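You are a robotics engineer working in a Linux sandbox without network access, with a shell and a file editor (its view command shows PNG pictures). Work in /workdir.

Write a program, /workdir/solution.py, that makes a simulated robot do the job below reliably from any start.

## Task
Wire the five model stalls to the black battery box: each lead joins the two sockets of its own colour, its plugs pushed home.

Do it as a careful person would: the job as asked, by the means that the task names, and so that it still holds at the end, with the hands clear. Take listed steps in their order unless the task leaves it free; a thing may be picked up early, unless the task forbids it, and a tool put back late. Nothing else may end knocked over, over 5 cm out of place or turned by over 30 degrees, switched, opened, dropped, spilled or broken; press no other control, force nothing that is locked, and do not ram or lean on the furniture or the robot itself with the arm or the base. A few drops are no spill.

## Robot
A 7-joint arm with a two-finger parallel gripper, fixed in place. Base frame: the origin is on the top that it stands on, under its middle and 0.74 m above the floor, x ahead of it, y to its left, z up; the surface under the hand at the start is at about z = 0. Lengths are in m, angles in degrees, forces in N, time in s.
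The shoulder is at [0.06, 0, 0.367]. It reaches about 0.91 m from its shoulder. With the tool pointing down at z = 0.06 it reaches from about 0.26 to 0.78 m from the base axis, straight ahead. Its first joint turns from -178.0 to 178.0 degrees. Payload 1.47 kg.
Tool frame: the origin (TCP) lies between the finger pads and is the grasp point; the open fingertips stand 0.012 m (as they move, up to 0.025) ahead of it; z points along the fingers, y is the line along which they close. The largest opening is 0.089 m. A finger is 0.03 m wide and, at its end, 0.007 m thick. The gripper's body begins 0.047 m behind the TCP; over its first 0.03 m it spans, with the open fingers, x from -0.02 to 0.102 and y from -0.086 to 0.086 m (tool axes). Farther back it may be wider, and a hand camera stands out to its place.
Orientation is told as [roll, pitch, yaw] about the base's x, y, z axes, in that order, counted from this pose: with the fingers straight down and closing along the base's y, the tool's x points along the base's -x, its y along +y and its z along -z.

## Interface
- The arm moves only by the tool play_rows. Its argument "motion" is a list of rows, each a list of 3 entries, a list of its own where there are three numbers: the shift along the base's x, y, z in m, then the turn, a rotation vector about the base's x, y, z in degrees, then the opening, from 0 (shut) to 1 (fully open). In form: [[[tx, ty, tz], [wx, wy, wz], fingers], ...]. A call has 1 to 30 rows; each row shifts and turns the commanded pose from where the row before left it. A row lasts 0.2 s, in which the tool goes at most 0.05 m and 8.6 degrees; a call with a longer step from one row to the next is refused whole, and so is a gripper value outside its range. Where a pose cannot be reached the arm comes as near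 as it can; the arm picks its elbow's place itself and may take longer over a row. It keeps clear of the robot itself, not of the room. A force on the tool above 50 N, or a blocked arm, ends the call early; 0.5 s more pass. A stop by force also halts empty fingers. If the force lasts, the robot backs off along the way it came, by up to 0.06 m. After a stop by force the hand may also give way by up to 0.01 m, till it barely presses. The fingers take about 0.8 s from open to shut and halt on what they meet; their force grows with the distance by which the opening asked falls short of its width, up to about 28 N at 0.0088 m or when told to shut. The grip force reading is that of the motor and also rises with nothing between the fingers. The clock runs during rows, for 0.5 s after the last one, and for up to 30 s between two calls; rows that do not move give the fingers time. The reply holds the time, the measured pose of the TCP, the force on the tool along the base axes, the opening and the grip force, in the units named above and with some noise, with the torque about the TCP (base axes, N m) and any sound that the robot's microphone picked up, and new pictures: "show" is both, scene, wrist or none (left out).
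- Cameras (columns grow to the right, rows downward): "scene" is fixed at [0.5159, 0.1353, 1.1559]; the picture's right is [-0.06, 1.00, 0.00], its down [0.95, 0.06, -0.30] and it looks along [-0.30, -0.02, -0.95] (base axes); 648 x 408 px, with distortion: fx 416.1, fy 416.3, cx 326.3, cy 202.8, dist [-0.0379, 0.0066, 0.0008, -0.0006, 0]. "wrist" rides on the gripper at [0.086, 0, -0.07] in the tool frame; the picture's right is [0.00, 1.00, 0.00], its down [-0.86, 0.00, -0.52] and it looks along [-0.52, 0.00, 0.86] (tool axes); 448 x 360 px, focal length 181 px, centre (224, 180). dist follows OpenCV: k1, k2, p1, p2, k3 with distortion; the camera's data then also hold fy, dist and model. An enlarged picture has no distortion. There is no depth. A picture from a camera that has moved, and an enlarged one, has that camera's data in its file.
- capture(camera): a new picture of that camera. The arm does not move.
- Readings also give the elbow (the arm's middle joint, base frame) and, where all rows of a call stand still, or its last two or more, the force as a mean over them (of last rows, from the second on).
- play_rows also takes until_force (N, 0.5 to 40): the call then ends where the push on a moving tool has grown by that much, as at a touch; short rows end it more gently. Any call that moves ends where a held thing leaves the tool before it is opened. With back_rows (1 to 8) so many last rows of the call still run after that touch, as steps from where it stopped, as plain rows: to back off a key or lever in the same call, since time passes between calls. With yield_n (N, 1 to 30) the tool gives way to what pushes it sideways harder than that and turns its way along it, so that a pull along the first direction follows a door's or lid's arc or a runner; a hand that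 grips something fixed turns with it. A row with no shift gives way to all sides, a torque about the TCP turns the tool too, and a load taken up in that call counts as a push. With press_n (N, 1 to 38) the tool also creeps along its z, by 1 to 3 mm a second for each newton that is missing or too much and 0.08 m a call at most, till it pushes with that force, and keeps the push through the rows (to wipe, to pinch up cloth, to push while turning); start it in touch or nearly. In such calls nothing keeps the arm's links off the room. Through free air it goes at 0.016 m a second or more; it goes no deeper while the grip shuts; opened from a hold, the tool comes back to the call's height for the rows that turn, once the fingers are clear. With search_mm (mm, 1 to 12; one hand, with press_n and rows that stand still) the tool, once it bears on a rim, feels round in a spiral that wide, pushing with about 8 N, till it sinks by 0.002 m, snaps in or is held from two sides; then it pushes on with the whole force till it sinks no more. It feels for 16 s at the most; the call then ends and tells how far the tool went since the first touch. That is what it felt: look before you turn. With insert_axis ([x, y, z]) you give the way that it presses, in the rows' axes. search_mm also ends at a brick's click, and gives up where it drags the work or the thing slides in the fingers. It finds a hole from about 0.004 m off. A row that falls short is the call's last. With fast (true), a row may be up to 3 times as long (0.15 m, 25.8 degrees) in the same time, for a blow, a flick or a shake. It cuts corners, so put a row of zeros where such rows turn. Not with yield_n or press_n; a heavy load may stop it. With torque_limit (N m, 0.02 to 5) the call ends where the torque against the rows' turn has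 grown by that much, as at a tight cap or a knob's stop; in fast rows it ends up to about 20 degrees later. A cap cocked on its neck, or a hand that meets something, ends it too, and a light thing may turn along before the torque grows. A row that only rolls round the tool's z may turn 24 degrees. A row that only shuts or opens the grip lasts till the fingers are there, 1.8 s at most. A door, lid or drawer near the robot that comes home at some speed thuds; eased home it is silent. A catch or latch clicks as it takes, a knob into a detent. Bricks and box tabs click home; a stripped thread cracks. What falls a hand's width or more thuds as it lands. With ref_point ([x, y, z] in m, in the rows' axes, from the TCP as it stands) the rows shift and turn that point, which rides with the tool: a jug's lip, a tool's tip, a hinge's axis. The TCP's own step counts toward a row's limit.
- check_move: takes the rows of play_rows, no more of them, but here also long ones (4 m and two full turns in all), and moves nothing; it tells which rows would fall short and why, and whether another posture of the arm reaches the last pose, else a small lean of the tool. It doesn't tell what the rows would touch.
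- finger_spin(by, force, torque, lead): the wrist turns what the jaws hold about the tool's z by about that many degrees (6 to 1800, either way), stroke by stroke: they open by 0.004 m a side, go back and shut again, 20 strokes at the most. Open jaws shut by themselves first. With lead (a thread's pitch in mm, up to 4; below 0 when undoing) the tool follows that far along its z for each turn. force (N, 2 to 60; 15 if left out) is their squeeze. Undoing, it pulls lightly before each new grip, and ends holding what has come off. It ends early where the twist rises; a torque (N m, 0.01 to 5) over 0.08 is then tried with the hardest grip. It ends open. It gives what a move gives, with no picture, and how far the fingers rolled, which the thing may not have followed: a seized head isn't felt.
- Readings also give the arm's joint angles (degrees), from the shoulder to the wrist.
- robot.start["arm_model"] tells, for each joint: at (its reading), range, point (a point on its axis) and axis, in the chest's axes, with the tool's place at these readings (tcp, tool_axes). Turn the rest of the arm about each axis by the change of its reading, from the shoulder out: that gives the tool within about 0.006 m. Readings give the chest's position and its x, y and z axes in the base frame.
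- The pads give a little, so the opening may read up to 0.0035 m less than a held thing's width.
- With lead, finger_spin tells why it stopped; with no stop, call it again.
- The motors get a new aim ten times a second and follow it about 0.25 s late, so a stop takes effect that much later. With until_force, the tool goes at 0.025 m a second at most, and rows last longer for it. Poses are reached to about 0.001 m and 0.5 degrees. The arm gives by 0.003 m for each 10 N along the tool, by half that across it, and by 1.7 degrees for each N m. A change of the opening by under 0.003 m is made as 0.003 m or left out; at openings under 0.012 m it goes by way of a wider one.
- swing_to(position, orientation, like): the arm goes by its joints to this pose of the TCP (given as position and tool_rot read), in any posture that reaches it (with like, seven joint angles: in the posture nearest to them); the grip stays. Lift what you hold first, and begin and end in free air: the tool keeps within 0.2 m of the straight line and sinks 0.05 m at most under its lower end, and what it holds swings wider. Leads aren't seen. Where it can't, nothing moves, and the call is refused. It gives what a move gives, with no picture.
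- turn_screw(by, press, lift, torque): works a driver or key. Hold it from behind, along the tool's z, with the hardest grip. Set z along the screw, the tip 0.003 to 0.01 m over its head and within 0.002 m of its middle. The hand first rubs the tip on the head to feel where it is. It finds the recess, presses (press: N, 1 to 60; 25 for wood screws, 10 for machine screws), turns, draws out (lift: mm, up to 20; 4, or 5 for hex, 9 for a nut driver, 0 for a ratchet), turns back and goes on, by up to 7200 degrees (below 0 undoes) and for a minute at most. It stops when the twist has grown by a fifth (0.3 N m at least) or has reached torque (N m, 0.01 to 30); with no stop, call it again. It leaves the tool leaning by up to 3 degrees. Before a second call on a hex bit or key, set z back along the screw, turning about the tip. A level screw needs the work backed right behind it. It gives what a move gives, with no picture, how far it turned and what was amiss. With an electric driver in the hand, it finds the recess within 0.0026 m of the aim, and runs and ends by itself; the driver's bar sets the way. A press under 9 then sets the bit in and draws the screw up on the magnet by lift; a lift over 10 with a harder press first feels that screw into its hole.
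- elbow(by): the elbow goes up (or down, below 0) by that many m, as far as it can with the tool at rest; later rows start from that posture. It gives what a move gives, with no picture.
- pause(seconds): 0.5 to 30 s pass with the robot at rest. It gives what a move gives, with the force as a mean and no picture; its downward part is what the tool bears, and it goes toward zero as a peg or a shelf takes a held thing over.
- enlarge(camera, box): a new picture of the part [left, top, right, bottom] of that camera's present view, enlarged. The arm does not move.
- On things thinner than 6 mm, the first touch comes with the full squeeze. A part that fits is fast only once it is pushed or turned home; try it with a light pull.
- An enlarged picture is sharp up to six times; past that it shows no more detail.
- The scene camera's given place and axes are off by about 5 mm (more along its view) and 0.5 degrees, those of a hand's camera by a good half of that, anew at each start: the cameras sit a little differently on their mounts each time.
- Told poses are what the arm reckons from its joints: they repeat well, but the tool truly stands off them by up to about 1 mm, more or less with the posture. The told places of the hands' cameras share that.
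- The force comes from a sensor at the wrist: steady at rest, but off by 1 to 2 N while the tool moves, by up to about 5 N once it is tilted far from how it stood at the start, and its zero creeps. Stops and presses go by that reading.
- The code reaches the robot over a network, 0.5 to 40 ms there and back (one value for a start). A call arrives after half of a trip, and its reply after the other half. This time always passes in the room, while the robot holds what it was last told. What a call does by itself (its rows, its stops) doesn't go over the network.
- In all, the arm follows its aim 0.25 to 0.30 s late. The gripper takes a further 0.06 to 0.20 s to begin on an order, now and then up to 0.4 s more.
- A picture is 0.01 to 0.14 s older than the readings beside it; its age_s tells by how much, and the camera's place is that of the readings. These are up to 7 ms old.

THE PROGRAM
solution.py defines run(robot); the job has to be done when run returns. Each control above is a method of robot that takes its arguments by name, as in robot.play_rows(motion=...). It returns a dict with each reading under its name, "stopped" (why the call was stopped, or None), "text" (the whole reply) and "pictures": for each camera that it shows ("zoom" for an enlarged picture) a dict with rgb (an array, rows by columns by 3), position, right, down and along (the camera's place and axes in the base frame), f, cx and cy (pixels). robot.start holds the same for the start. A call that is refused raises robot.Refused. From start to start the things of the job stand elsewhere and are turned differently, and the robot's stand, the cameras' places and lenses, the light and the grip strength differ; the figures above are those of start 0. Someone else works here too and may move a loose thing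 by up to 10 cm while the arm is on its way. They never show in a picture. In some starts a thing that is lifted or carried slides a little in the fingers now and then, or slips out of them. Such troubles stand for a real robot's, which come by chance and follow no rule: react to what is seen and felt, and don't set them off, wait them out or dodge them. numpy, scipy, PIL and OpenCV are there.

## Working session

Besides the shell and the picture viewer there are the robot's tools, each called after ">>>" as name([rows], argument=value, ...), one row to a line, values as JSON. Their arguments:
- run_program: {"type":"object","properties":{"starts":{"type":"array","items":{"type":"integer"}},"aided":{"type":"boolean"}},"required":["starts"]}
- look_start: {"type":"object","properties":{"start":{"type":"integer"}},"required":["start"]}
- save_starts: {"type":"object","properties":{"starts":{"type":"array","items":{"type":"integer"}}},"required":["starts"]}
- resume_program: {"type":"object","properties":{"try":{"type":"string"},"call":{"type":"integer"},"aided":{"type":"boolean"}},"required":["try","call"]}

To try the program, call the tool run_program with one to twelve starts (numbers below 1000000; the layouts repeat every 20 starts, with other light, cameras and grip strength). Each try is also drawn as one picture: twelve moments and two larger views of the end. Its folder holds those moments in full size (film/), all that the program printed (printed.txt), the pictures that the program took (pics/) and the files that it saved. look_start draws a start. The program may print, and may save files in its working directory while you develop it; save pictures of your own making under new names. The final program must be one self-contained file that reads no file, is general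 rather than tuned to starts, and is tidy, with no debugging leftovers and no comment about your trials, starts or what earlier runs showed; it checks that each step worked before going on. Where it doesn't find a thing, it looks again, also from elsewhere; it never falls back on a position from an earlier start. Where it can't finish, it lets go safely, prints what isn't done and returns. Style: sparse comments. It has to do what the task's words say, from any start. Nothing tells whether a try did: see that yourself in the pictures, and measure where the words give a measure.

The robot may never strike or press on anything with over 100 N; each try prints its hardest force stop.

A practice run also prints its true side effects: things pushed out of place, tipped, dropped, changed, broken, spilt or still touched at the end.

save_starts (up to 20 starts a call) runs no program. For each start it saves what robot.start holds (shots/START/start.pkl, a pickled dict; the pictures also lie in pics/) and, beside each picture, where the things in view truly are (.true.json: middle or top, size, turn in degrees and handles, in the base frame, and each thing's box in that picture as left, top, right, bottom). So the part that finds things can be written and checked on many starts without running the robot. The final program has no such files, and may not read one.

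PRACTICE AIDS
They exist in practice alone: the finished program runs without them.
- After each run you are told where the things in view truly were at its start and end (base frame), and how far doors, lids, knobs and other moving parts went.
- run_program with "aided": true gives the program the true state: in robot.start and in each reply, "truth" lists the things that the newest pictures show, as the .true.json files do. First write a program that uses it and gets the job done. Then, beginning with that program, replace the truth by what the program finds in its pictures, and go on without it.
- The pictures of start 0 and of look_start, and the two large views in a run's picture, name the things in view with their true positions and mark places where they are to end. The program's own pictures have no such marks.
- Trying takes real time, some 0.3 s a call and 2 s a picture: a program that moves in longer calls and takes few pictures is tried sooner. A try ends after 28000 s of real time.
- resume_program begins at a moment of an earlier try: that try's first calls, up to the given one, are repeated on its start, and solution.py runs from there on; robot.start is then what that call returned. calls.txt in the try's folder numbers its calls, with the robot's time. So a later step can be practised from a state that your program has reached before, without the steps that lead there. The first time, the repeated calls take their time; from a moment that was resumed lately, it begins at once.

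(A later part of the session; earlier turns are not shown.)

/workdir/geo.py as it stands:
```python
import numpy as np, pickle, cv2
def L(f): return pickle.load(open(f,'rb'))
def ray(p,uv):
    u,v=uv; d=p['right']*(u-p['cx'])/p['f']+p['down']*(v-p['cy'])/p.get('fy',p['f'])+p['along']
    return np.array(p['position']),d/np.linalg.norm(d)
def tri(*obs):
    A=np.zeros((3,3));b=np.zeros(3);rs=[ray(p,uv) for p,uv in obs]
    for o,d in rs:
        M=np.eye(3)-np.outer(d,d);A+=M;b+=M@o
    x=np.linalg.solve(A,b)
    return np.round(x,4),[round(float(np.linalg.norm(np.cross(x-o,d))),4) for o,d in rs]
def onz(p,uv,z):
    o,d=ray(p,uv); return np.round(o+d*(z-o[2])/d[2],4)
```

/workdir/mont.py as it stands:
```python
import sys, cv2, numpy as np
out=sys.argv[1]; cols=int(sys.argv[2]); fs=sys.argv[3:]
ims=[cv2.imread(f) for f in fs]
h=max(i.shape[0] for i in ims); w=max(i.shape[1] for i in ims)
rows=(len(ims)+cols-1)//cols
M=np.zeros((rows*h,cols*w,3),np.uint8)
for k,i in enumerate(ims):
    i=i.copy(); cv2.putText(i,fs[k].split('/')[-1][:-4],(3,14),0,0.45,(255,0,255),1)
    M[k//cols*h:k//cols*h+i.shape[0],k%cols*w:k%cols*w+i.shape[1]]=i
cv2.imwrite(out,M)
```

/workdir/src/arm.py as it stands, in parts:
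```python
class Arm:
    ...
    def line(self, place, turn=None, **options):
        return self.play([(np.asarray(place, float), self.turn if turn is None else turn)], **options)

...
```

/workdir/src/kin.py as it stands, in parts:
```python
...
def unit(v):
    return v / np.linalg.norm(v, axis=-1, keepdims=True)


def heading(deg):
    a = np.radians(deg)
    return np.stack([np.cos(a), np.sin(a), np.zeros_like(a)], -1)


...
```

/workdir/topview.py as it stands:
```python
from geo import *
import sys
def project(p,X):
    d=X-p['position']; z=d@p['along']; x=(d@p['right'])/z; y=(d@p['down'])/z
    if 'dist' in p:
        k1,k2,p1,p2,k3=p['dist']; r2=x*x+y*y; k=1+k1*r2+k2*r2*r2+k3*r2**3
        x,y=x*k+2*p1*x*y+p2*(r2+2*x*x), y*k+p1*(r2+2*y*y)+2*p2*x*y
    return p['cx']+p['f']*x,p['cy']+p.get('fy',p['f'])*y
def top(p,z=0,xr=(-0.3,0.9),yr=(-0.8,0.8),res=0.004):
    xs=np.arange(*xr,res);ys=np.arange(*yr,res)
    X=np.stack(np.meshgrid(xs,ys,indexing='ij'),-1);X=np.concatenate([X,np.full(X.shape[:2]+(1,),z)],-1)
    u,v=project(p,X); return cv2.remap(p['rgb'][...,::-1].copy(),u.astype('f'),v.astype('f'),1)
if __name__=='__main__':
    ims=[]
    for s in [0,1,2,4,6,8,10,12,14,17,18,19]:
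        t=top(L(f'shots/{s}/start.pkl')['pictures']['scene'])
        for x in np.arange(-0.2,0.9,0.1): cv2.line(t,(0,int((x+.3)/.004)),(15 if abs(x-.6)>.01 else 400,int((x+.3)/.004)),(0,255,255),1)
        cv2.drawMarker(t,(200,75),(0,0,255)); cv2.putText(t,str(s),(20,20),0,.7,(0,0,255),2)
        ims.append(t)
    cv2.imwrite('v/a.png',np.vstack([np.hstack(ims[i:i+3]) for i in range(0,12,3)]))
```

>>> run_program(starts=[0,1,4,12,19,27], aided=true)

```text
start 0: the program ran to its end; ended at 36 s after 19 calls; force stops 0; side effects: none; picture: runs/007_start0/film.png
truly, at the start (base frame, m): red lead middle [0.331, 0.265, 0.016]; red plug middle [0.209, 0.286, 0.02], turned -90.0 degrees; red plug middle [0.209, 0.244, 0.02], turned -90.0 degrees; yellow lead middle [0.334, -0.32, 0.016]; yellow plug middle [0.217, -0.283, 0.02], turned -98.0 degrees; yellow plug middle [0.211, -0.324, 0.02], turned -98.0 degrees; green lead middle [0.323, -0.403, 0.016]; green plug middle [0.205, -0.366, 0.02], turned -98.0 degrees; green plug middle [0.2, -0.408, 0.02], turned -98.0 degrees; blue lead middle [0.331, 0.345, 0.016]; blue plug middle [0.209, 0.366, 0.02], turned -90.0 degrees; blue plug middle [0.209, 0.324, 0.02], turned -90.0 degrees; white lead middle [0.331, 0.185, 0.016]; white plug middle [0.209, 0.206, 0.02], turned -90.0 degrees; white plug middle [0.209, 0.164, 0.02], turned -90.0 degrees; wide lead board middle [0.305, 0.265, 0.007], turned -90.0 degrees
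truly, at the end (base frame, m): red lead middle [0.331, 0.265, 0.016]; red plug middle [0.209, 0.286, 0.02], turned -90.0 degrees; red plug middle [0.209, 0.244, 0.02], turned -90.0 degrees; yellow lead middle [0.334, -0.32, 0.016]; yellow plug middle [0.217, -0.283, 0.02], turned -98.0 degrees; yellow plug middle [0.211, -0.324, 0.02], turned -98.0 degrees; green lead middle [0.323, -0.403, 0.016]; green plug middle [0.205, -0.366, 0.02], turned -98.0 degrees; green plug middle [0.2, -0.408, 0.02], turned -98.0 degrees; blue lead middle [0.331, 0.345, 0.016]; blue plug middle [0.209, 0.366, 0.02], turned -90.0 degrees; blue plug middle [0.209, 0.324, 0.02], turned -90.0 degrees; white lead middle [0.331, 0.185, 0.016]; white plug middle [0.209, 0.206, 0.02], turned -90.0 degrees; white plug middle [0.209, 0.164, 0.02], turned -90.0 degrees; narrow lead board middle [0.303, -0.358, 0.007], turned -98.0 degrees
a True [0.0616] [  17.  -12.    0.  128.   22.   87. -138.] [17.1, -12.5, 0.2, 128.1, 22.4, 86.7, -138.6] 1.5
b True [0.0377] [ -5. -15.  -0. 130. -17.  91. 148.] [-7.0, -15.4, 1.2, 130.1, -17.1, 91.2, 147.7] 7.8
c True [0.521] [ -10.  -18.    1.  160.   27.   62. -147.] [-6.0, -17.8, -3.1, 159.9, 26.4, 61.3, -146.4] 14.3
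d True [0.2289] [ 21. -14.  -0. 156. -21.  65. 154.] [17.3, -14.2, 3.5, 156.1, -20.4, 64.6, 153.7] 21.0
e True [0.0001] [  5. -11.   0. 149.   1.  52.   4.] [5.4, -11.1, -0.6, 149.0, 1.1, 52.0, 4.3] 24.7
f True [0.0755] [  41.   25.    1.  127.   25.   54. -157.] [38.1, 25.1, 4.5, 127.4, 23.2, 53.6, -155.8] 28.6
g True [0.0609] [-35.  20.  -1. 135. -22.  52. 161.] [-34.6, 20.3, -1.9, 135.2, -21.8, 52.3, 161.2] 35.6

start 1: the program ran to its end; ended at 37 s after 19 calls; force stops 0; side effects: none; picture: runs/007_start1/film.png
truly, at the start (base frame, m): red lead middle [0.331, 0.415, 0.016]; red plug middle [0.209, 0.436, 0.02], turned -90.0 degrees; red plug middle [0.209, 0.394, 0.02], turned -90.0 degrees; yellow lead middle [0.318, -0.143, 0.016]; yellow plug middle [0.2, -0.108, 0.02], turned -97.0 degrees; yellow plug middle [0.196, -0.15, 0.02], turned -97.0 degrees; green lead middle [0.309, -0.226, 0.016]; green plug middle [0.191, -0.191, 0.02], turned -97.0 degrees; green plug middle [0.186, -0.233, 0.02], turned -97.0 degrees; blue lead middle [0.331, 0.495, 0.016]; blue plug middle [0.209, 0.516, 0.02], turned -90.0 degrees; blue plug middle [0.209, 0.474, 0.02], turned -90.0 degrees; white lead middle [0.331, 0.335, 0.016]; white plug middle [0.209, 0.356, 0.02], turned -90.0 degrees; white plug middle [0.209, 0.314, 0.02], turned -90.0 degrees; model stall street middle [0.262, 0.104, 0.04], turned -88.0 degrees
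truly, at the end (base frame, m): red lead middle [0.331, 0.415, 0.016]; red plug middle [0.209, 0.436, 0.02], turned -90.0 degrees; red plug middle [0.209, 0.394, 0.02], turned -90.0 degrees; yellow lead middle [0.318, -0.143, 0.016]; yellow plug middle [0.2, -0.108, 0.02], turned -97.0 degrees; yellow plug middle [0.196, -0.15, 0.02], turned -97.0 degrees; green lead middle [0.309, -0.226, 0.016]; green plug middle [0.191, -0.191, 0.02], turned -97.0 degrees; green plug middle [0.186, -0.233, 0.02], turned -97.0 degrees; blue lead middle [0.331, 0.495, 0.016]; blue plug middle [0.209, 0.516, 0.02], turned -90.0 degrees; blue plug middle [0.209, 0.474, 0.02], turned -90.0 degrees; white lead middle [0.331, 0.335, 0.016]; white plug middle [0.209, 0.356, 0.02], turned -90.0 degrees; white plug middle [0.209, 0.314, 0.02], turned -90.0 degrees; narrow lead board middle [0.288, -0.182, 0.007], turned -97.0 degrees
a True [0.0616] [  17.  -12.    0.  128.   22.   87. -138.] [17.5, -12.5, -0.1, 127.9, 22.2, 86.9, -138.0] 2.2
b True [0.0377] [ -5. -15.  -0. 130. -17.  91. 148.] [-8.8, -15.3, 2.9, 130.1, -16.9, 91.1, 147.4] 8.6
c True [0.5205] [ -10.  -18.    1.  160.   27.   62. -147.] [-7.4, -18.0, -1.6, 159.9, 26.7, 61.4, -146.8] 15.2
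d True [0.2266] [ 21. -14.  -0. 156. -21.  65. 154.] [16.8, -14.5, 3.9, 156.4, -20.3, 64.3, 153.5] 21.9
e True [0.0002] [  5. -11.   0. 149.   1.  52.   4.] [4.8, -10.9, 0.1, 148.9, 1.0, 52.1, 4.2] 25.7
f True [0.0756] [  41.   25.    1.  127.   25.   54. -157.] [38.5, 25.1, 4.2, 127.2, 23.2, 53.8, -155.6] 29.6
g True [0.0608] [-35.  20.  -1. 135. -22.  52. 161.] [-34.2, 20.3, -2.2, 135.2, -21.7, 52.3, 161.0] 36.7

start 4: the program ran to its end; ended at 36 s after 19 calls; force stops 0; side effects: oti cloth was pushed out of place; stall street is still touched; picture: runs/007_start4/film.png
truly, at the start (base frame, m): red lead middle [0.323, 0.366, 0.016]; red plug middle [0.2, 0.382, 0.02], turned -87.0 degrees; red plug middle [0.202, 0.34, 0.02], turned -87.0 degrees; yellow lead middle [0.284, -0.191, 0.016]; yellow plug middle [0.161, -0.186, 0.02], turned -82.0 degrees; yellow plug middle [0.166, -0.228, 0.02], turned -82.0 degrees; green lead middle [0.295, -0.275, 0.016]; green plug middle [0.172, -0.27, 0.02], turned -82.0 degrees; green plug middle [0.177, -0.311, 0.02], turned -82.0 degrees; blue lead middle [0.319, 0.446, 0.016]; blue plug middle [0.196, 0.462, 0.02], turned -87.0 degrees; blue plug middle [0.198, 0.42, 0.02], turned -87.0 degrees; white lead middle [0.326, 0.286, 0.016]; white plug middle [0.204, 0.302, 0.02], turned -87.0 degrees; white plug middle [0.206, 0.26, 0.02], turned -87.0 degrees; model stall street middle [0.332, 0.048, 0.04], turned -89.0 degrees
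truly, at the end (base frame, m): red lead middle [0.323, 0.366, 0.016]; red plug middle [0.2, 0.382, 0.02], turned -87.0 degrees; red plug middle [0.202, 0.34, 0.02], turned -87.0 degrees; yellow lead middle [-0.008, -0.456, 0.017]; yellow plug middle [-0.066, -0.343, 0.01], turned -150.0 degrees; yellow plug middle [-0.083, -0.371, 0.009], turned -154.0 degrees; green lead middle [0.005, -0.593, 0.016]; green plug middle [-0.034, -0.476, 0.02], turned -154.0 degrees; green plug middle [-0.046, -0.486, 0.02], turned -166.0 degrees; blue lead middle [0.319, 0.446, 0.016]; blue plug middle [0.196, 0.462, 0.02], turned -87.0 degrees; blue plug middle [0.198, 0.42, 0.02], turned -87.0 degrees; white lead middle [0.326, 0.286, 0.016]; white plug middle [0.204, 0.302, 0.02], turned -87.0 degrees; white plug middle [0.206, 0.26, 0.02], turned -87.0 degrees; model stall street middle [0.116, -0.341, 0.053], turned -134.0 degrees
a True [0.0616] [  17.  -12.    0.  128.   22.   87. -138.] [17.2, -12.4, 0.0, 128.1, 22.4, 86.9, -138.5] 2.4
b True [0.0377] [ -5. -15.  -0. 130. -17.  91. 148.] [-8.6, -15.5, 2.8, 130.3, -16.9, 91.0, 147.2] 8.7
c True [0.5212] [ -10.  -18.    1.  160.   27.   62. -147.] [-7.3, -17.9, -1.6, 159.9, 26.5, 61.3, -146.2] 15.2
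d True [0.2263] [ 21. -14.  -0. 156. -21.  65. 154.] [17.2, -14.5, 3.4, 156.4, -20.2, 64.3, 153.6] 21.8
e True [0.0002] [  5. -11.   0. 149.   1.  52.   4.] [7.4, -11.0, -2.4, 148.9, 0.4, 52.1, 4.8] 25.5
f True [0.0755] [  41.   25.    1.  127.   25.   54. -157.] [38.6, 25.0, 4.1, 127.5, 23.3, 53.5, -155.6] 29.4
g True [0.0608] [-35.  20.  -1. 135. -22.  52. 161.] [-34.3, 20.4, -2.0, 135.2, -21.6, 52.0, 160.8] 36.3

start 12: the program ran to its end; ended at 37 s after 19 calls; force stops 0; side effects: none; picture: runs/007_start12/film.png
truly, at the start (base frame, m): red lead middle [0.275, 0.424, 0.016]; red plug middle [0.153, 0.438, 0.02], turned -86.0 degrees; red plug middle [0.155, 0.396, 0.02], turned -87.0 degrees; yellow lead middle [0.286, -0.163, 0.016]; yellow plug middle [0.168, -0.129, 0.02], turned -96.0 degrees; yellow plug middle [0.163, -0.17, 0.02], turned -96.0 degrees; green lead middle [0.277, -0.246, 0.016]; green plug middle [0.158, -0.212, 0.02], turned -96.0 degrees; green plug middle [0.154, -0.254, 0.02], turned -96.0 degrees; blue lead middle [0.27, 0.504, 0.016]; blue plug middle [0.148, 0.518, 0.02], turned -86.0 degrees; blue plug middle [0.15, 0.476, 0.02], turned -87.0 degrees; white lead middle [0.28, 0.344, 0.016]; white plug middle [0.157, 0.358, 0.02], turned -86.0 degrees; white plug middle [0.16, 0.316, 0.02], turned -87.0 degrees; model stall street middle [0.233, 0.089, 0.04], turned -88.0 degrees
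truly, at the end (base frame, m): red lead middle [0.275, 0.424, 0.016]; red plug middle [0.153, 0.438, 0.02], turned -86.0 degrees; red plug middle [0.155, 0.396, 0.02], turned -87.0 degrees; yellow lead middle [0.286, -0.163, 0.016]; yellow plug middle [0.168, -0.129, 0.02], turned -96.0 degrees; yellow plug middle [0.163, -0.17, 0.02], turned -96.0 degrees; green lead middle [0.277, -0.246, 0.016]; green plug middle [0.158, -0.212, 0.02], turned -96.0 degrees; green plug middle [0.154, -0.254, 0.02], turned -96.0 degrees; blue lead middle [0.27, 0.504, 0.016]; blue plug middle [0.148, 0.518, 0.02], turned -86.0 degrees; blue plug middle [0.15, 0.476, 0.02], turned -87.0 degrees; white lead middle [0.28, 0.344, 0.016]; white plug middle [0.157, 0.358, 0.02], turned -86.0 degrees; white plug middle [0.16, 0.316, 0.02], turned -87.0 degrees; narrow lead board middle [0.256, -0.202, 0.007], turned -96.0 degrees
a True [0.0616] [  17.  -12.    0.  128.   22.   87. -138.] [17.2, -12.4, 0.0, 128.0, 22.4, 87.0, -138.5] 2.5
b True [0.0377] [ -5. -15.  -0. 130. -17.  91. 148.] [-7.3, -15.5, 1.6, 130.3, -17.1, 90.9, 147.6] 8.8
c True [0.5202] [ -10.  -18.    1.  160.   27.   62. -147.] [-8.2, -18.1, -0.7, 159.9, 27.0, 61.5, -146.6] 15.3
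d True [0.2263] [ 21. -14.  -0. 156. -21.  65. 154.] [16.6, -14.2, 4.1, 156.1, -20.2, 64.5, 153.1] 22.0
e True [0.0001] [  5. -11.   0. 149.   1.  52.   4.] [8.4, -11.0, -3.5, 148.9, 0.5, 52.1, 4.7] 25.6
f True [0.0754] [  41.   25.    1.  127.   25.   54. -157.] [38.1, 25.0, 4.5, 127.4, 23.2, 53.5, -155.5] 29.6
g True [0.0609] [-35.  20.  -1. 135. -22.  52. 161.] [-35.4, 20.3, -1.1, 135.1, -22.3, 52.5, 161.5] 36.5

start 19: the program ran to its end; ended at 40 s after 19 calls; force stops 0; side effects: none; picture: runs/007_start19/film.png
truly, at the start (base frame, m): red lead middle [0.285, 0.258, 0.016]; red plug middle [0.163, 0.278, 0.02], turned -90.0 degrees; red plug middle [0.163, 0.236, 0.02], turned -90.0 degrees; yellow lead middle [0.312, -0.288, 0.016]; yellow plug middle [0.191, -0.264, 0.02], turned -91.0 degrees; yellow plug middle [0.19, -0.306, 0.02], turned -91.0 degrees; green lead middle [0.31, -0.372, 0.016]; green plug middle [0.189, -0.348, 0.02], turned -91.0 degrees; green plug middle [0.188, -0.39, 0.02], turned -91.0 degrees; blue lead middle [0.285, 0.338, 0.016]; blue plug middle [0.163, 0.358, 0.02], turned -90.0 degrees; blue plug middle [0.163, 0.316, 0.02], turned -90.0 degrees; white lead middle [0.285, 0.178, 0.016]; white plug middle [0.164, 0.198, 0.02], turned -90.0 degrees; white plug middle [0.164, 0.156, 0.02], turned -90.0 degrees; model stall street middle [0.275, -0.05, 0.04], turned -90.0 degrees
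truly, at the end (base frame, m): red lead middle [0.285, 0.258, 0.016]; red plug middle [0.163, 0.278, 0.02], turned -90.0 degrees; red plug middle [0.163, 0.236, 0.02], turned -90.0 degrees; yellow lead middle [0.312, -0.288, 0.016]; yellow plug middle [0.191, -0.264, 0.02], turned -91.0 degrees; yellow plug middle [0.19, -0.306, 0.02], turned -91.0 degrees; green lead middle [0.31, -0.372, 0.016]; green plug middle [0.189, -0.348, 0.02], turned -91.0 degrees; green plug middle [0.188, -0.39, 0.02], turned -91.0 degrees; blue lead middle [0.285, 0.338, 0.016]; blue plug middle [0.163, 0.358, 0.02], turned -90.0 degrees; blue plug middle [0.163, 0.316, 0.02], turned -90.0 degrees; white lead middle [0.285, 0.178, 0.016]; white plug middle [0.164, 0.198, 0.02], turned -90.0 degrees; white plug middle [0.164, 0.156, 0.02], turned -90.0 degrees; narrow lead board middle [0.285, -0.329, 0.007], turned -91.0 degrees
a True [0.0616] [  17.  -13.    0.  128.   22.   87. -138.] [14.5, -12.6, 2.6, 128.1, 22.7, 87.1, -138.9] 6.4
b True [0.0377] [ -5. -15.  -0. 130. -17.  91. 148.] [-8.7, -15.3, 2.9, 130.0, -16.8, 91.2, 147.3] 12.7
c True [0.5209] [ -10.  -18.    1.  160.   27.   62. -147.] [-7.3, -18.2, -1.7, 160.2, 26.6, 61.1, -146.4] 19.2
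d True [0.2274] [ 21. -14.  -0. 156. -21.  65. 154.] [16.9, -14.3, 3.7, 156.1, -20.2, 64.5, 153.4] 25.9
e True [0.0001] [  5. -11.   0. 149.   1.  52.   4.] [7.2, -11.0, -2.2, 148.9, 0.5, 52.0, 4.8] 29.6
f True [0.0755] [  41.   25.    1.  127.   25.   54. -157.] [38.5, 25.0, 4.1, 127.4, 23.2, 53.6, -155.6] 33.5
g True [0.0608] [-35.  20.  -1. 135. -22.  52. 161.] [-34.5, 20.3, -1.9, 135.3, -21.9, 52.1, 161.3] 40.4

start 27: the program ran to its end; ended at 37 s after 19 calls; force stops 0; side effects: none; picture: runs/007_start27/film.png
truly, at the start (base frame, m): red lead middle [0.316, 0.407, 0.016]; red plug middle [0.193, 0.418, 0.02], turned -85.0 degrees; red plug middle [0.197, 0.376, 0.02], turned -85.0 degrees; yellow lead middle [0.323, -0.152, 0.016]; yellow plug middle [0.203, -0.123, 0.02], turned -94.0 degrees; yellow plug middle [0.2, -0.164, 0.02], turned -94.0 degrees; green lead middle [0.317, -0.236, 0.016]; green plug middle [0.198, -0.206, 0.02], turned -94.0 degrees; green plug middle [0.195, -0.248, 0.02], turned -94.0 degrees; blue lead middle [0.309, 0.487, 0.016]; blue plug middle [0.186, 0.497, 0.02], turned -85.0 degrees; blue plug middle [0.19, 0.455, 0.02], turned -85.0 degrees; white lead middle [0.323, 0.327, 0.016]; white plug middle [0.2, 0.338, 0.02], turned -85.0 degrees; white plug middle [0.203, 0.296, 0.02], turned -85.0 degrees; wide lead board middle [0.29, 0.405, 0.007], turned -85.0 degrees
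truly, at the end (base frame, m): red lead middle [0.316, 0.407, 0.016]; red plug middle [0.193, 0.418, 0.02], turned -85.0 degrees; red plug middle [0.197, 0.376, 0.02], turned -85.0 degrees; yellow lead middle [0.323, -0.152, 0.016]; yellow plug middle [0.203, -0.123, 0.02], turned -94.0 degrees; yellow plug middle [0.2, -0.164, 0.02], turned -94.0 degrees; green lead middle [0.317, -0.236, 0.016]; green plug middle [0.198, -0.206, 0.02], turned -94.0 degrees; green plug middle [0.195, -0.248, 0.02], turned -94.0 degrees; blue lead middle [0.309, 0.487, 0.016]; blue plug middle [0.186, 0.497, 0.02], turned -85.0 degrees; blue plug middle [0.19, 0.455, 0.02], turned -85.0 degrees; white lead middle [0.323, 0.327, 0.016]; white plug middle [0.2, 0.338, 0.02], turned -85.0 degrees; white plug middle [0.203, 0.296, 0.02], turned -85.0 degrees; narrow lead board middle [0.295, -0.192, 0.007], turned -94.0 degrees
a True [0.0616] [  17.  -13.    0.  128.   22.   87. -138.] [17.7, -12.7, -0.5, 128.3, 22.3, 86.7, -138.3] 1.9
b True [0.0377] [ -5. -15.  -0. 130. -17.  91. 148.] [-8.0, -15.4, 2.2, 130.2, -17.1, 91.1, 147.7] 8.3
c True [0.5203] [ -10.  -18.    1.  160.   27.   62. -147.] [-6.4, -17.9, -2.8, 159.8, 26.4, 61.4, -146.3] 14.9
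d True [0.2278] [ 21. -14.  -0. 156. -21.  65. 154.] [16.7, -14.2, 3.8, 156.1, -20.2, 64.5, 153.4] 21.6
e True [0.0001] [  5. -11.   0. 149.   1.  52.   4.] [5.8, -11.1, -1.0, 149.0, 1.0, 52.0, 4.3] 25.4
f True [0.0754] [  41.   25.    1.  127.   25.   54. -157.] [38.7, 25.2, 3.9, 127.2, 23.6, 53.8, -155.8] 29.4
g True [0.0609] [-35.  20.  -1. 135. -22.  53. 161.] [-34.4, 20.4, -1.9, 135.0, -21.7, 52.6, 161.1] 36.5
```

```bash
cd /workdir; ls runs; cat runs/$(ls runs | tail -1)/printed.txt | cut -c1-200
```

```text
002_start0
003_start0
004_start0
005_start0
006_start0
007_start0
007_start1
007_start12
007_start19
007_start27
007_start4
a True [0.0616] [  17.  -12.    0.  128.   22.   87. -138.] [17.2, -12.4, 0.0, 128.1, 22.4, 86.9, -138.5] 2.4
b True [0.0377] [ -5. -15.  -0. 130. -17.  91. 148.] [-8.6, -15.5, 2.8, 130.3, -16.9, 91.0, 147.2] 8.7
c True [0.5212] [ -10.  -18.    1.  160.   27.   62. -147.] [-7.3, -17.9, -1.6, 159.9, 26.5, 61.3, -146.2] 15.2
d True [0.2263] [ 21. -14.  -0. 156. -21.  65. 154.] [17.2, -14.5, 3.4, 156.4, -20.2, 64.3, 153.6] 21.8
e True [0.0002] [  5. -11.   0. 149.   1.  52.   4.] [7.4, -11.0, -2.4, 148.9, 0.4, 52.1, 4.8] 25.5
f True [0.0755] [  41.   25.    1.  127.   25.   54. -157.] [38.6, 25.0, 4.1, 127.5, 23.3, 53.5, -155.6] 29.4
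g True [0.0608] [-35.  20.  -1. 135. -22.  52. 161.] [-34.3, 20.4, -2.0, 135.2, -21.6, 52.0, 160.8] 36.3
```

```bash
cd /workdir
cd runs; python3 ../mont.py ../v/a.png 3 007_start1/a.png 007_start1/b.png 007_start1/cz0.png 007_start12/d.png 007_start12/ez0.png 007_start12/fz0.png 007_start19/a.png 007_start19/dz0.png 007_start27/gz0.png
```

```text
(no output)
```

View /workdir/v/a.png

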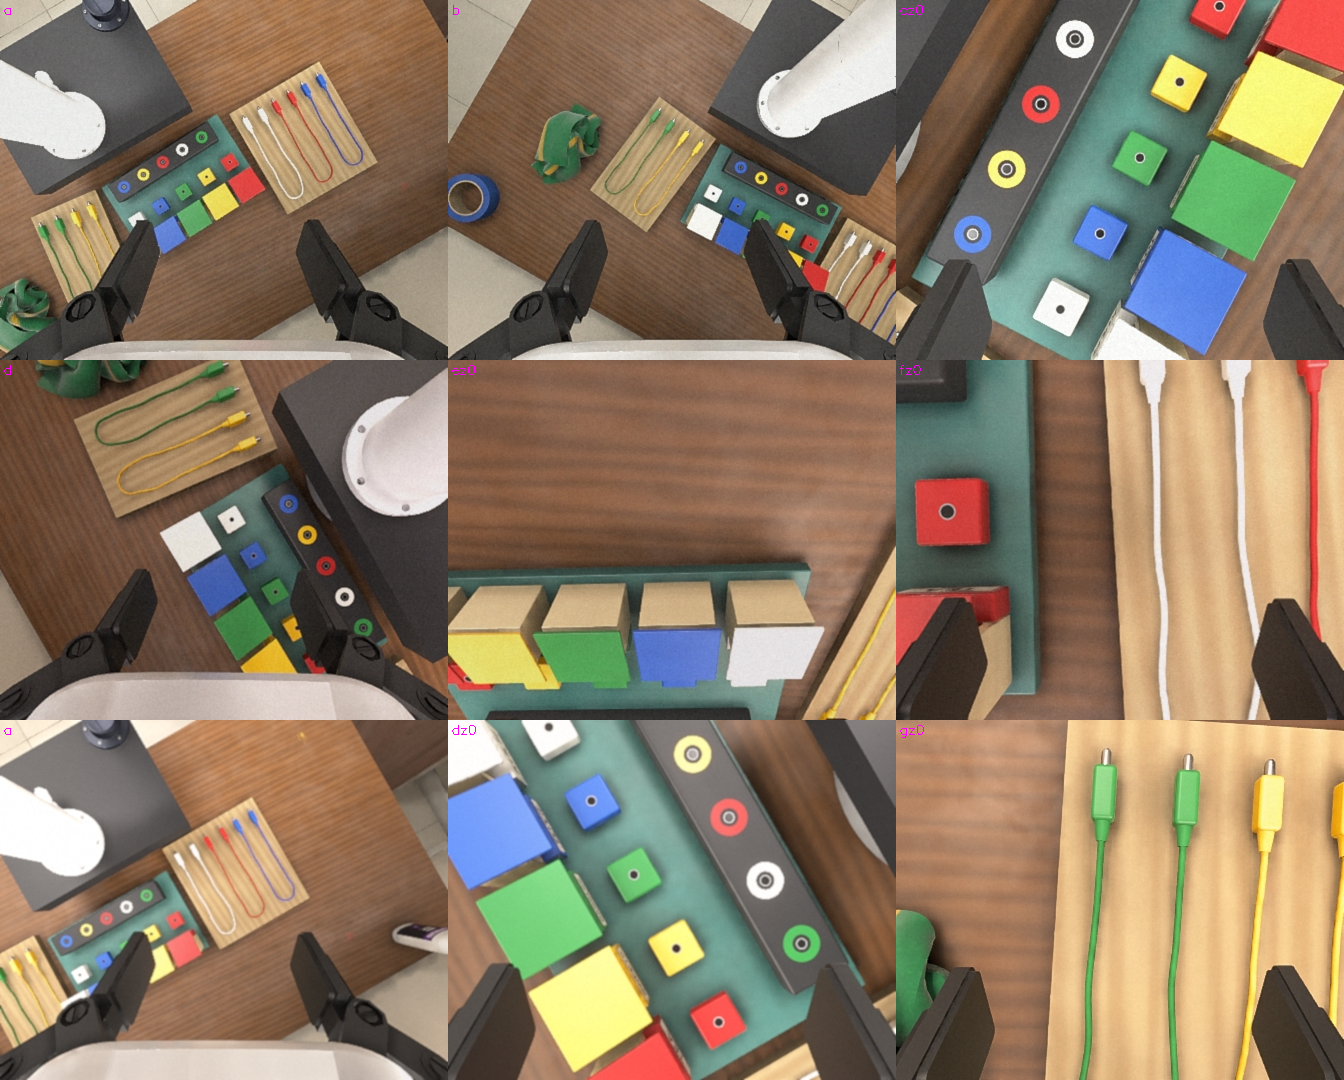

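```bash
cd /workdir; cat > t_col.py <<'EOF'
from geo import *
from topview import project
import json,glob
from scipy.spatial.transform import Rotation as Rot
np.set_printoptions(precision=3,suppress=True,linewidth=160)
st={}
offs=[]
for s in range(20):
    d=L(f'shots/{s}/start.pkl'); p=d['pictures']['wrist']
    R=Rot.from_euler('xyz',d['tool_rot'],degrees=True).as_matrix()@np.diag([-1,1,-1.])
    offs.append(np.r_[R.T@(p['position']-d['position']),R.T@p['along'],R.T@p['right']])
offs=np.array(offs); print(offs.min(0)*1000,'\n',offs.max(0)*1000)
def hsv(c):
    return cv2.cvtColor(np.float32(c).reshape(1,1,3)/255,cv2.COLOR_RGB2HSV).ravel()
for f in glob.glob('runs/007_*/[cdfg]*.pkl'):
    p=L(f); 
    if not p['truth']: continue
    for t in p['truth']:
        if 'plug' in t['name'] and t['tilt']==90:
            c=np.array(t['centre'])+[0,0,0.006]
            for nm,X in ((t['name'],c),('board',c+[0,0.021,-0.012])):
                u,v=project(p,X)
                if 5<u<440 and 5<v<200 and (nm!='board' or t['name'][0]=='r'): st.setdefault(nm,[]).append(hsv(np.median(p['rgb'][int(v)-1:int(v)+2,int(u)-1:int(u)+2].reshape(-1,3),0)))
for k,v in st.items():
    v=np.array(v); v[:,0]=(v[:,0]+60)%360-60; print(k,len(v),np.percentile(v,[0,10,50,90,100],axis=0).T.ravel())
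EOF
python3 t_col.py
```

```text
[  85.601   -0.899  -69.851 -518.2     -2.1    855.3     -1.345  999.999   -1.8  ] 
 [  87.       0.8    -69.3   -516.       2.6    856.6      2.5   1000.005    2.2  ]
yellow plug 28 [46.087 46.626 56.606 59.618 60.531  0.267  0.355  0.512  0.618  0.647  0.776  0.901  0.982  1.     1.   ]
green plug 20 [ 45.714  92.261 117.42  126.522 126.923   0.352   0.359   0.397   0.433   0.469   0.533   0.563   0.739   0.818   0.863]
white plug 31 [-59.998   0.     30.937  59.999  90.      0.      0.      0.012   0.069   0.383   0.655   0.922   0.976   1.      1.   ]
red plug 23 [0.75  1.11  1.554 2.053 4.286 0.573 0.648 0.724 0.777 0.791 0.824 0.888 0.961 0.999 1.   ]
board 23 [26.25  27.658 31.648 34.554 37.333  0.354  0.381  0.424  0.453  0.469  0.592  0.635  0.749  0.94   0.996]
blue plug 14 [ 35.676 216.76  220.683 222.895 223.511   0.158   0.558   0.652   0.689   0.698   0.8     0.834   0.914   0.993   1.   ]
```

```bash
cd /workdir; cat > src/see.py <<'EOF'


COLOURS = ("white", "red", "yellow", "green", "blue")
LENS = np.array([0.086, 0.0, -0.07])
WHOLE = (0, 0, 448, 360)


def ramp(x, zero, one):
    return np.clip((x - zero) / (one - zero), 0.0, 1.0)


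def corners(x, y, z):
    return np.array([[a, b, c] for a in x for b in y for c in z])


def disc(radius, size=None):
    n = int(np.ceil(size or radius))
    r = np.hypot(*np.mgrid[-n:n + 1, -n:n + 1])
    return np.float32(np.clip(radius + 0.5 - r, 0, 1))


def ring_mean(image, inner, outer):
    kernel = disc(outer) - (disc(inner, outer) if inner else 0)
    return cv2.filter2D(image, -1, kernel / kernel.sum(), borderType=cv2.BORDER_CONSTANT)


def tints_of(rgb):
    """How much each pixel looks like each lead colour, from 0 to 1."""
    hue, sat, val = cv2.split(cv2.cvtColor(cv2.GaussianBlur(np.float32(rgb) / 255, (0, 0), 0.6), cv2.COLOR_RGB2HSV))
    hue = (hue + 60) % 360 - 60
    lit = ramp(val * sat, 0.06, 0.12)
    return {
        "white": ramp(sat, 0.27, 0.15) * ramp(val, 0.45, 0.58),
        "red": lit * ramp(hue - 20 * (sat - 0.6), 11, 6) * ramp(hue, -30, -20) * ramp(sat, 0.33, 0.45),
        "yellow": lit * ramp(hue + 30 * (sat - 0.4), 43, 49) * ramp(hue, 85, 72) * ramp(sat, 0.2, 0.3),
        "green": lit * ramp(hue, 72, 90) * ramp(hue, 152, 142) * ramp(sat, 0.15, 0.25),
        "blue": lit * ramp(hue, 195, 207) * ramp(hue, 255, 242) * ramp(sat, 0.22, 0.36),
    }


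def finger_boxes(opening):
    """Boxes (x, y, z ranges in the tool frame) that hold the finger on the +y side."""
    half = opening / 2
    tip = 0.025 - 0.013 * (opening / 0.089) ** 2
    return [((-0.0155, 0.0155), (half, half + 0.0075), (tip - 0.046, tip)),
            ((-0.009, 0.009), (half, half + 0.0145), (tip - 0.046, tip - 0.008)),
            ((-0.013, 0.013), (half, half + 0.026), (tip - 0.06, tip - 0.038)),
            ((-0.012, 0.012), (half, 0.062 + 0.27 * opening), (tip - 0.09, tip - 0.06))]


class View:
    """A picture of the hand camera, with the camera's place corrected by `mount`."""

    def __init__(self, picture, tcp, tool, opening, mount):
        self.rgb = picture["rgb"]
        self.tcp, self.tool, self.opening = tcp, tool, opening
        self.told_origin = np.array(picture["position"], float)
        self.told_axes = np.column_stack([picture[k] for k in ("right", "down", "along")])
        self.f = picture["f"]
        self.centre = np.array([picture["cx"], picture["cy"]]) - 0.5
        self.set_mount(mount)
        self.clear = self.clear_of_hand()
        self.bare_tints = tints_of(self.rgb)
        self.tints = {c: t * self.clear for c, t in self.bare_tints.items()}

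    def set_mount(self, mount):
        self.origin = self.told_origin + self.told_axes @ mount[:3]
        self.axes = self.told_axes @ Rotation.from_rotvec(mount[3:]).as_matrix()

    def depth(self, points):
        return (points - self.origin) @ self.axes[:, 2]

    def project(self, points):
        d = (points - self.origin) @ self.axes
        return self.centre + self.f * d[..., :2] / np.maximum(d[..., 2:], 0.004)

    def ray(self, pixel):
        d = (np.asarray(pixel, float) - self.centre) / self.f
        return unit(d @ self.axes[:, :2].T + self.axes[:, 2])

    def on_level(self, pixel, z):
        ray = self.ray(pixel)
        return self.origin + ray * (z - self.origin[2]) / ray[..., 2:]

    def sample(self, image, points):
        pixel = np.float32(self.project(points))
        shape = pixel.shape[:-1]
        pixel = pixel.reshape(1, -1, 2) if len(shape) != 2 else pixel
        return cv2.remap(image, pixel[..., 0], pixel[..., 1], cv2.INTER_LINEAR).reshape(shape + image.shape[2:])

    def clear_of_hand(self):
        clear = np.ones(self.rgb.shape[:2], np.float32)
        boxes = [corners(*b) * [1, s, 1] for b in finger_boxes(self.opening) for s in (-1, 1)]
        for box in boxes + [corners((-0.03, 0.028), (-0.058, 0.058), (-0.075, -0.044))]:
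            pixel = np.clip(self.project(self.tcp + box @ self.tool.T), -5000, 5000)
            cv2.fillConvexPoly(clear, cv2.convexHull(np.int32(pixel)), 0.0)
        return clear


def grid(low, high, cell, z):
    x, y = np.meshgrid(np.arange(low[0], high[0], cell), np.arange(low[1], high[1], cell), indexing="ij")
    return np.dstack([x, y, np.full_like(x, z)])


def plan_view(views, layer, points):
    """Mean of a layer of the views at the points, over the views that show each point."""
    total = sum(v.sample(layer(v) * v.clear, points) for v in views)
    seen = sum(v.sample(v.clear, points) for v in views)
    return total / np.maximum(seen, 0.5)


# The model in its own frame: x from the battery box to the stalls, y along the rows.
SLOTS = np.arange(-2, 3)
BOX_HOLES = np.array([[-0.070, 0.052 * k, 0.043] for k in SLOTS])
STALL_HOLES = np.array([[0.010, 0.064 * k, 0.029] for k in SLOTS])
HOLES = np.vstack([BOX_HOLES, STALL_HOLES])
ROOFS = np.array([[0.073, 0.064 * k, 0.075] for k in SLOTS])


def placed(points, pose):
    c, s = np.cos(pose[2]), np.sin(pose[2])
    return points @ np.array([[c, s, 0], [-s, c, 0], [0, 0, 1]]) + [pose[0], pose[1], 0.0]


def unplaced(points, pose):
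    return placed(points - [pose[0], pose[1], 0.0], (0.0, 0.0, -pose[2]))


def find_model(views):
    """Rough pose of the model, from its rows of coloured rings, blocks and roofs, and how well it fits."""
    low, high, cell = np.array([-0.05, -0.6]), np.array([0.7, 0.7]), 0.003
    parts = []
    for spots, inner, outer, rim in ((BOX_HOLES, 0.006, 0.012, 0.024), (STALL_HOLES, 0, 0.014, 0.03),
                                     (ROOFS, 0, 0.025, 0.05)):
        points = grid(low, high, cell, spots[0, 2])
        answers = []
        for colour in COLOURS:
            tint = plan_view(views, lambda v: v.tints[colour], points)
            answers.append(ring_mean(tint, inner / cell, outer / cell)
                           - ring_mean(tint, 1.35 * outer / cell, rim / cell))
        parts.append((spots, np.pad(np.clip(np.max(answers, 0), 0, 0.7), 60)))
    rows, cols = points.shape[:2]
    best = (0.0, None)
    for yaw in np.radians(np.arange(-90, 90, 1.5)):
        score = np.zeros((rows, cols), np.float32)
        for spots, answer in parts:
            for i, j in np.int32(np.round(placed(spots, (0, 0, yaw))[:, :2] / cell)) + 60:
                score += answer[i:i + rows, j:j + cols]
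        i, j = np.unravel_index(score.argmax(), score.shape)
        if score[i, j] / 15 > best[0]:
            best = (score[i, j] / 15, np.array([*(low + cell * np.array([i, j])), yaw]))
    return best[1], best[0]


def find_hole(view, place, on_box, reach):
    """The socket's centre, on the level of `place` and within `reach` of it, or None."""
    cell = 0.0004
    span = (0.017 if on_box else 0.009) / cell
    n = int(np.ceil(span)) + int(reach / cell)
    points = grid((-n, -n), (n + 1, n + 1), 1, 0) * cell + place
    rgb = view.sample(np.float32(view.rgb), points)
    if on_box:
        feature = rgb.max(2)
        pattern = disc(0.012 / cell, span) - disc(0.0063 / cell, span)
    else:
        middle = rgb[n - 25:n + 26, n - 25:n + 26].reshape(-1, 3)
        feature = np.minimum(np.linalg.norm(rgb - np.median(middle, 0), axis=2), 70).astype(np.float32)
        pattern = disc(0.0037 / cell, span)
    match = cv2.matchTemplate(feature, pattern, cv2.TM_CCOEFF_NORMED)
    i, j = np.unravel_index(match.argmax(), match.shape)
    if match[i, j] < 0.6 or not (0 < i < len(match) - 1 and 0 < j < len(match) - 1):
        return None
    fine = [(a - c) / (2 * (a - 2 * b + c) - 1e-9) for a, b, c in (match[i - 1:i + 2, j], match[i, j - 1:j + 2])]
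    found = place + cell * np.array([i + fine[0] - len(match) // 2, j + fine[1] - len(match) // 2, 0])
    around = found + span * cell * heading(np.arange(0, 360, 45))
    return found if view.sample(view.clear, around).min() > 0.5 else None


def sight_holes(views, pose, reach, skip=()):
    sights = []
    for view in views:
        for k, place in enumerate(placed(HOLES, pose)):
            found = None if k in skip else find_hole(view, place, k < 5, reach)
            if found is not None:
                sights.append((view, k, view.project(found)))
    return sights


def misses(sights, holes):
    return np.array([(v.project(holes[k]) - pixel) * v.depth(holes[k]) / v.f for v, k, pixel in sights])
EOF
cat > devlib.py <<'EOF'
import pickle,glob,sys,time
src=''.join(open(f'src/{n}.py').read() for n in open('order.txt').read().split())
exec(compile(src,'all','exec'))
np.set_printoptions(precision=4,suppress=True,linewidth=170)
def L(f): return pickle.load(open(f,'rb'))
def V(f,mount=np.zeros(6)):
    p=L(f); v=View(p,p['tcp'],p['R'],p['opening'],mount); v.truth=p.get('truth'); return v
PAL={'white':(255,255,255),'red':(0,0,255),'yellow':(0,255,255),'green':(0,255,0),'blue':(255,60,0)}
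def tintpic(v):
    o=sum(v.tints[c][...,None]*np.array(PAL[c]) for c in COLOURS)+(1-v.clear)[...,None]*np.array([80,0,80])
    return np.uint8(np.clip(o,0,255))
def sheet(ims,cols,name='v/a.png'):
    ims=list(ims)
    h=max(i.shape[0] for i in ims); w=max(i.shape[1] for i in ims)
    M=np.zeros((-(-len(ims)//cols)*h,cols*w,3),np.uint8)
    for k,i in enumerate(ims): M[k//cols*h:k//cols*h+i.shape[0],k%cols*w:k%cols*w+i.shape[1]]=i
    cv2.imwrite(name,M)
EOF
echo kin arm see > order.txt
cat > t1.py <<'EOF'
from devlib import *
ims=[]
for f in '007_start1/a 007_start12/d 007_start19/a 007_start19/dz0 007_start27/gz0 007_start0/fz0 007_start4/cz0 007_start0/b 006_start0/p1g0'.split():
    ims.append(tintpic(V(f'runs/{f}.pkl')))
sheet(ims,3)
data=[]
for s in [0,1,4,12,19,27]:
    r=f'runs/007_start{s}/'
    t=time.time(); pose,sc=find_model([V(r+'a.pkl'),V(r+'b.pkl')])
    vs=[V(r+n+'.pkl') for n in 'a b c d cz0 dz0 e f fz0'.split()]
    si=sight_holes(vs,pose,0.012); m=misses(si,placed(HOLES,pose))
    print(s,pose[:2],np.degrees(pose[2]).round(1),round(sc,2),round(time.time()-t,1),len(si),np.abs(m).max())
    data.append((pose,vs,si))
def res(x):
    H=np.vstack([[[-0.07,x[0]*k,x[1]] for k in SLOTS],[[x[2],x[3]*k,x[4]] for k in SLOTS]]); out=[]
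    for i,(pose,vs,si) in enumerate(data):
        y=x[5+9*i:14+9*i]
        for v in vs: v.set_mount(y[:6])
        out+= [misses(si,placed(H,y[6:])).ravel()/0.0005, y[:3]/0.003, y[3:6]/0.005]
    return np.concatenate(out)
x0=np.concatenate([[0.052,0.043,0.01,0.064,0.029]]+[np.r_[np.zeros(6),d[0]] for d in data])
o=least_squares(res,x0,loss='soft_l1',x_scale=0.001)
print(o.x[:5]); print(o.x[5:].reshape(-1,9)); print(np.percentile(np.abs(o.fun),[50,90,99,100])*0.5)
EOF
python3 t1.py
```

```text
0 [ 0.277 -0.048] 0.0 0.69 0.4 54 0.0042695744031001895
1 [0.262 0.105] 1.5 0.7 0.4 58 0.006205566018459826
4 [0.328 0.048] 0.0 0.7 0.4 58 0.010249800810175529
12 [0.229 0.09 ] 0.0 0.7 0.4 56 0.0075424048907478175
19 [ 0.277 -0.048] 0.0 0.69 0.4 53 0.0043047057296469494
27 [0.268 0.087] 1.5 0.7 0.4 56 0.008805238522103995
[0.052  0.0422 0.01   0.064  0.0285]
[[-0.0006 -0.0011 -0.0011  0.0009 -0.0017  0.0033  0.274  -0.0501  0.0014]
 [-0.0022 -0.0031  0.0015  0.0028 -0.0006  0.0012  0.2612  0.1038  0.0409]
 [-0.0012  0.0029 -0.0007 -0.0021  0.0004  0.0046  0.3324  0.0482  0.0191]
 [ 0.0006  0.0021 -0.0012 -0.003  -0.005  -0.0031  0.2328  0.0893  0.0272]
 [-0.0001  0.0012  0.0001  0.003   0.003  -0.0022  0.275  -0.0493  0.    ]
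 [-0.0011 -0.0011 -0.0051  0.0008  0.0025  0.0037  0.2666  0.0876 -0.0021]]
[0.1176 0.3516 0.9272 1.5196]
```

View /workdir/v/a.png

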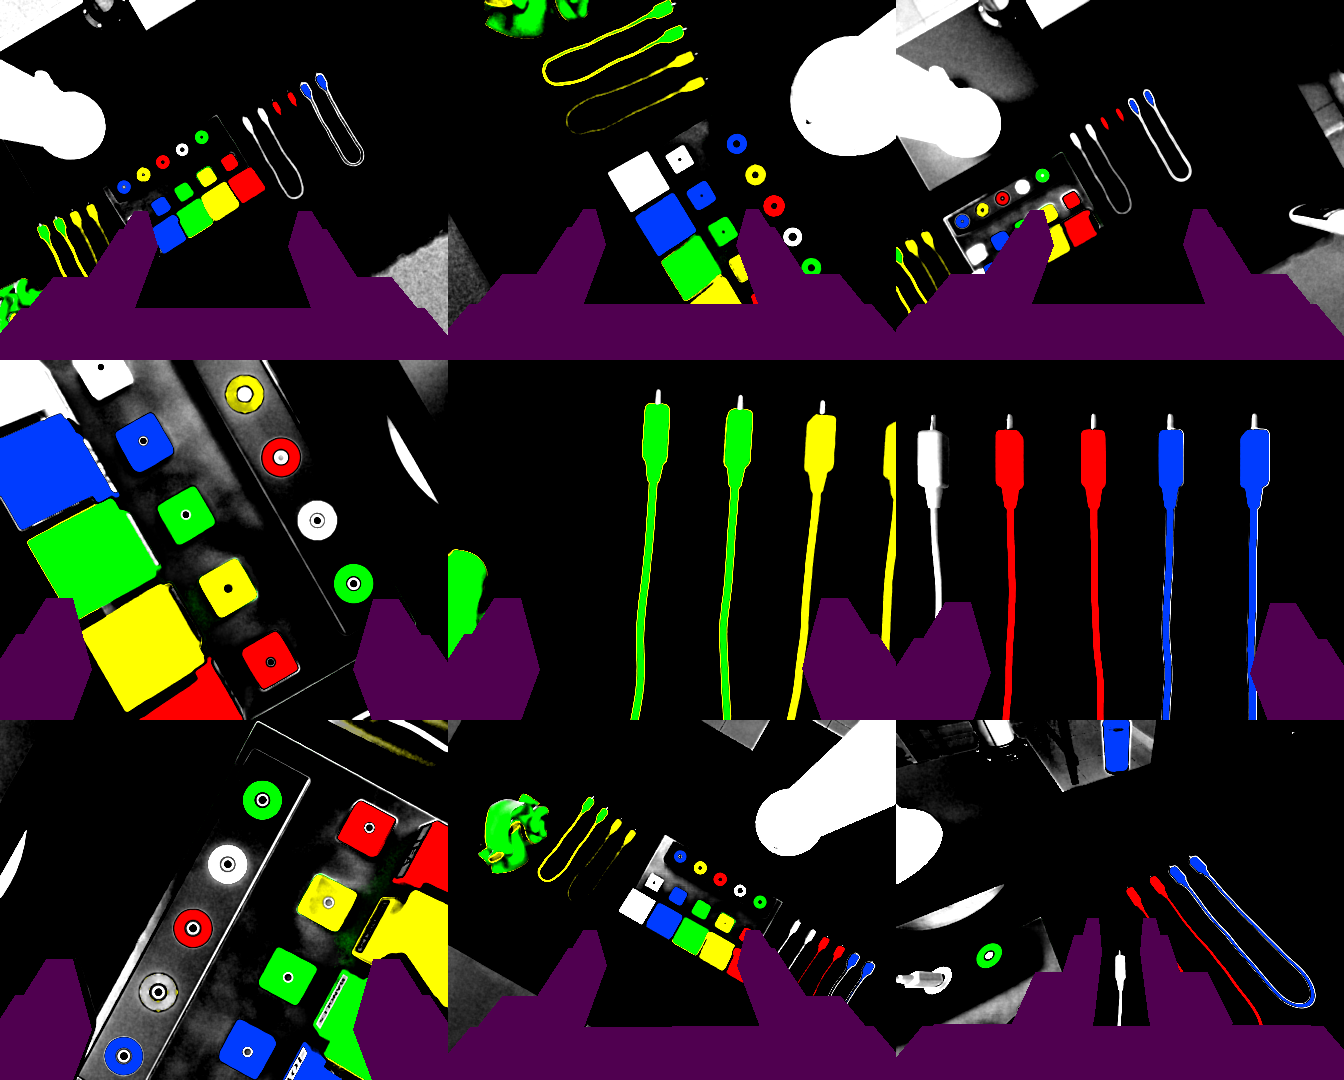

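```bash
cd /workdir; sed -i 's/0.052 \* k, 0.043\]/0.052 * k, 0.042]/; s/0.064 \* k, 0.029\]/0.064 * k, 0.028]/' src/see.py
cat > t2.py <<'EOF'
from devlib import *
mounts={0:[-0.0006,-0.0011,-0.0011,0.0009,-0.0017,0.0033,0.274,-0.0501,0.0014],1:[-0.0022,-0.0031,0.0015,0.0028,-0.0006,0.0012,0.2612,0.1038,0.0409],27:[-0.0011,-0.0011,-0.0051,0.0008,0.0025,0.0037,0.2666,0.0876,-0.0021],12:[0.0006,0.0021,-0.0012,-0.003,-0.005,-0.0031,0.2328,0.0893,0.0272]}
def overlay(v,pose,boxes,k=2):
    im=cv2.resize(v.rgb[...,::-1],None,fx=k,fy=k,interpolation=cv2.INTER_CUBIC)
    for b in boxes:
        P=(v.project(placed(b,pose))+0.5)*k-0.5
        for i in range(8):
            for j in range(i):
                if bin(i^j).count('1')==1: cv2.line(im,tuple(np.int32(P[i]*16)),tuple(np.int32(P[j]*16)),(255,0,255),1,cv2.LINE_AA,4)
    return im
if __name__=='__main__':
    B=[corners((-0.105,0.105),(-0.165,0.165),(0,0.016)),corners((-0.095,-0.045),(-0.14,0.14),(0.016,0.042)),corners((-0.006,0.026),(0.112,0.144),(0.016,0.028))]
    for y in (0.128,-0.128):
        r=corners((0.044,0.100),(y-0.029,y+0.029),(0,1)); r[:,2]=np.where(r[:,0]<0.05,0.069,0.081)-0.003*(1-r[:,2]); B+=[r,corners((0.043,0.057),(y-0.025,y+0.025),(0.016,0.038))]
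    m=np.array(mounts[0]); m2=np.array(mounts[12])
    sheet([overlay(V('runs/006_start0/p2i1.pkl',m[:6]),m[6:],B)[:560,100:],overlay(V('runs/007_start12/ez0.pkl',m2[:6]),m2[6:],B)[300:,300:],overlay(V('runs/004_start0/i0.pkl',m[:6]),m[6:],B)[:420,:700],overlay(V('runs/007_start0/dz0.pkl',m[:6]),m[6:],B)[160:,:796]],2)
EOF
python3 t2.py
```

```text
(no output)
```

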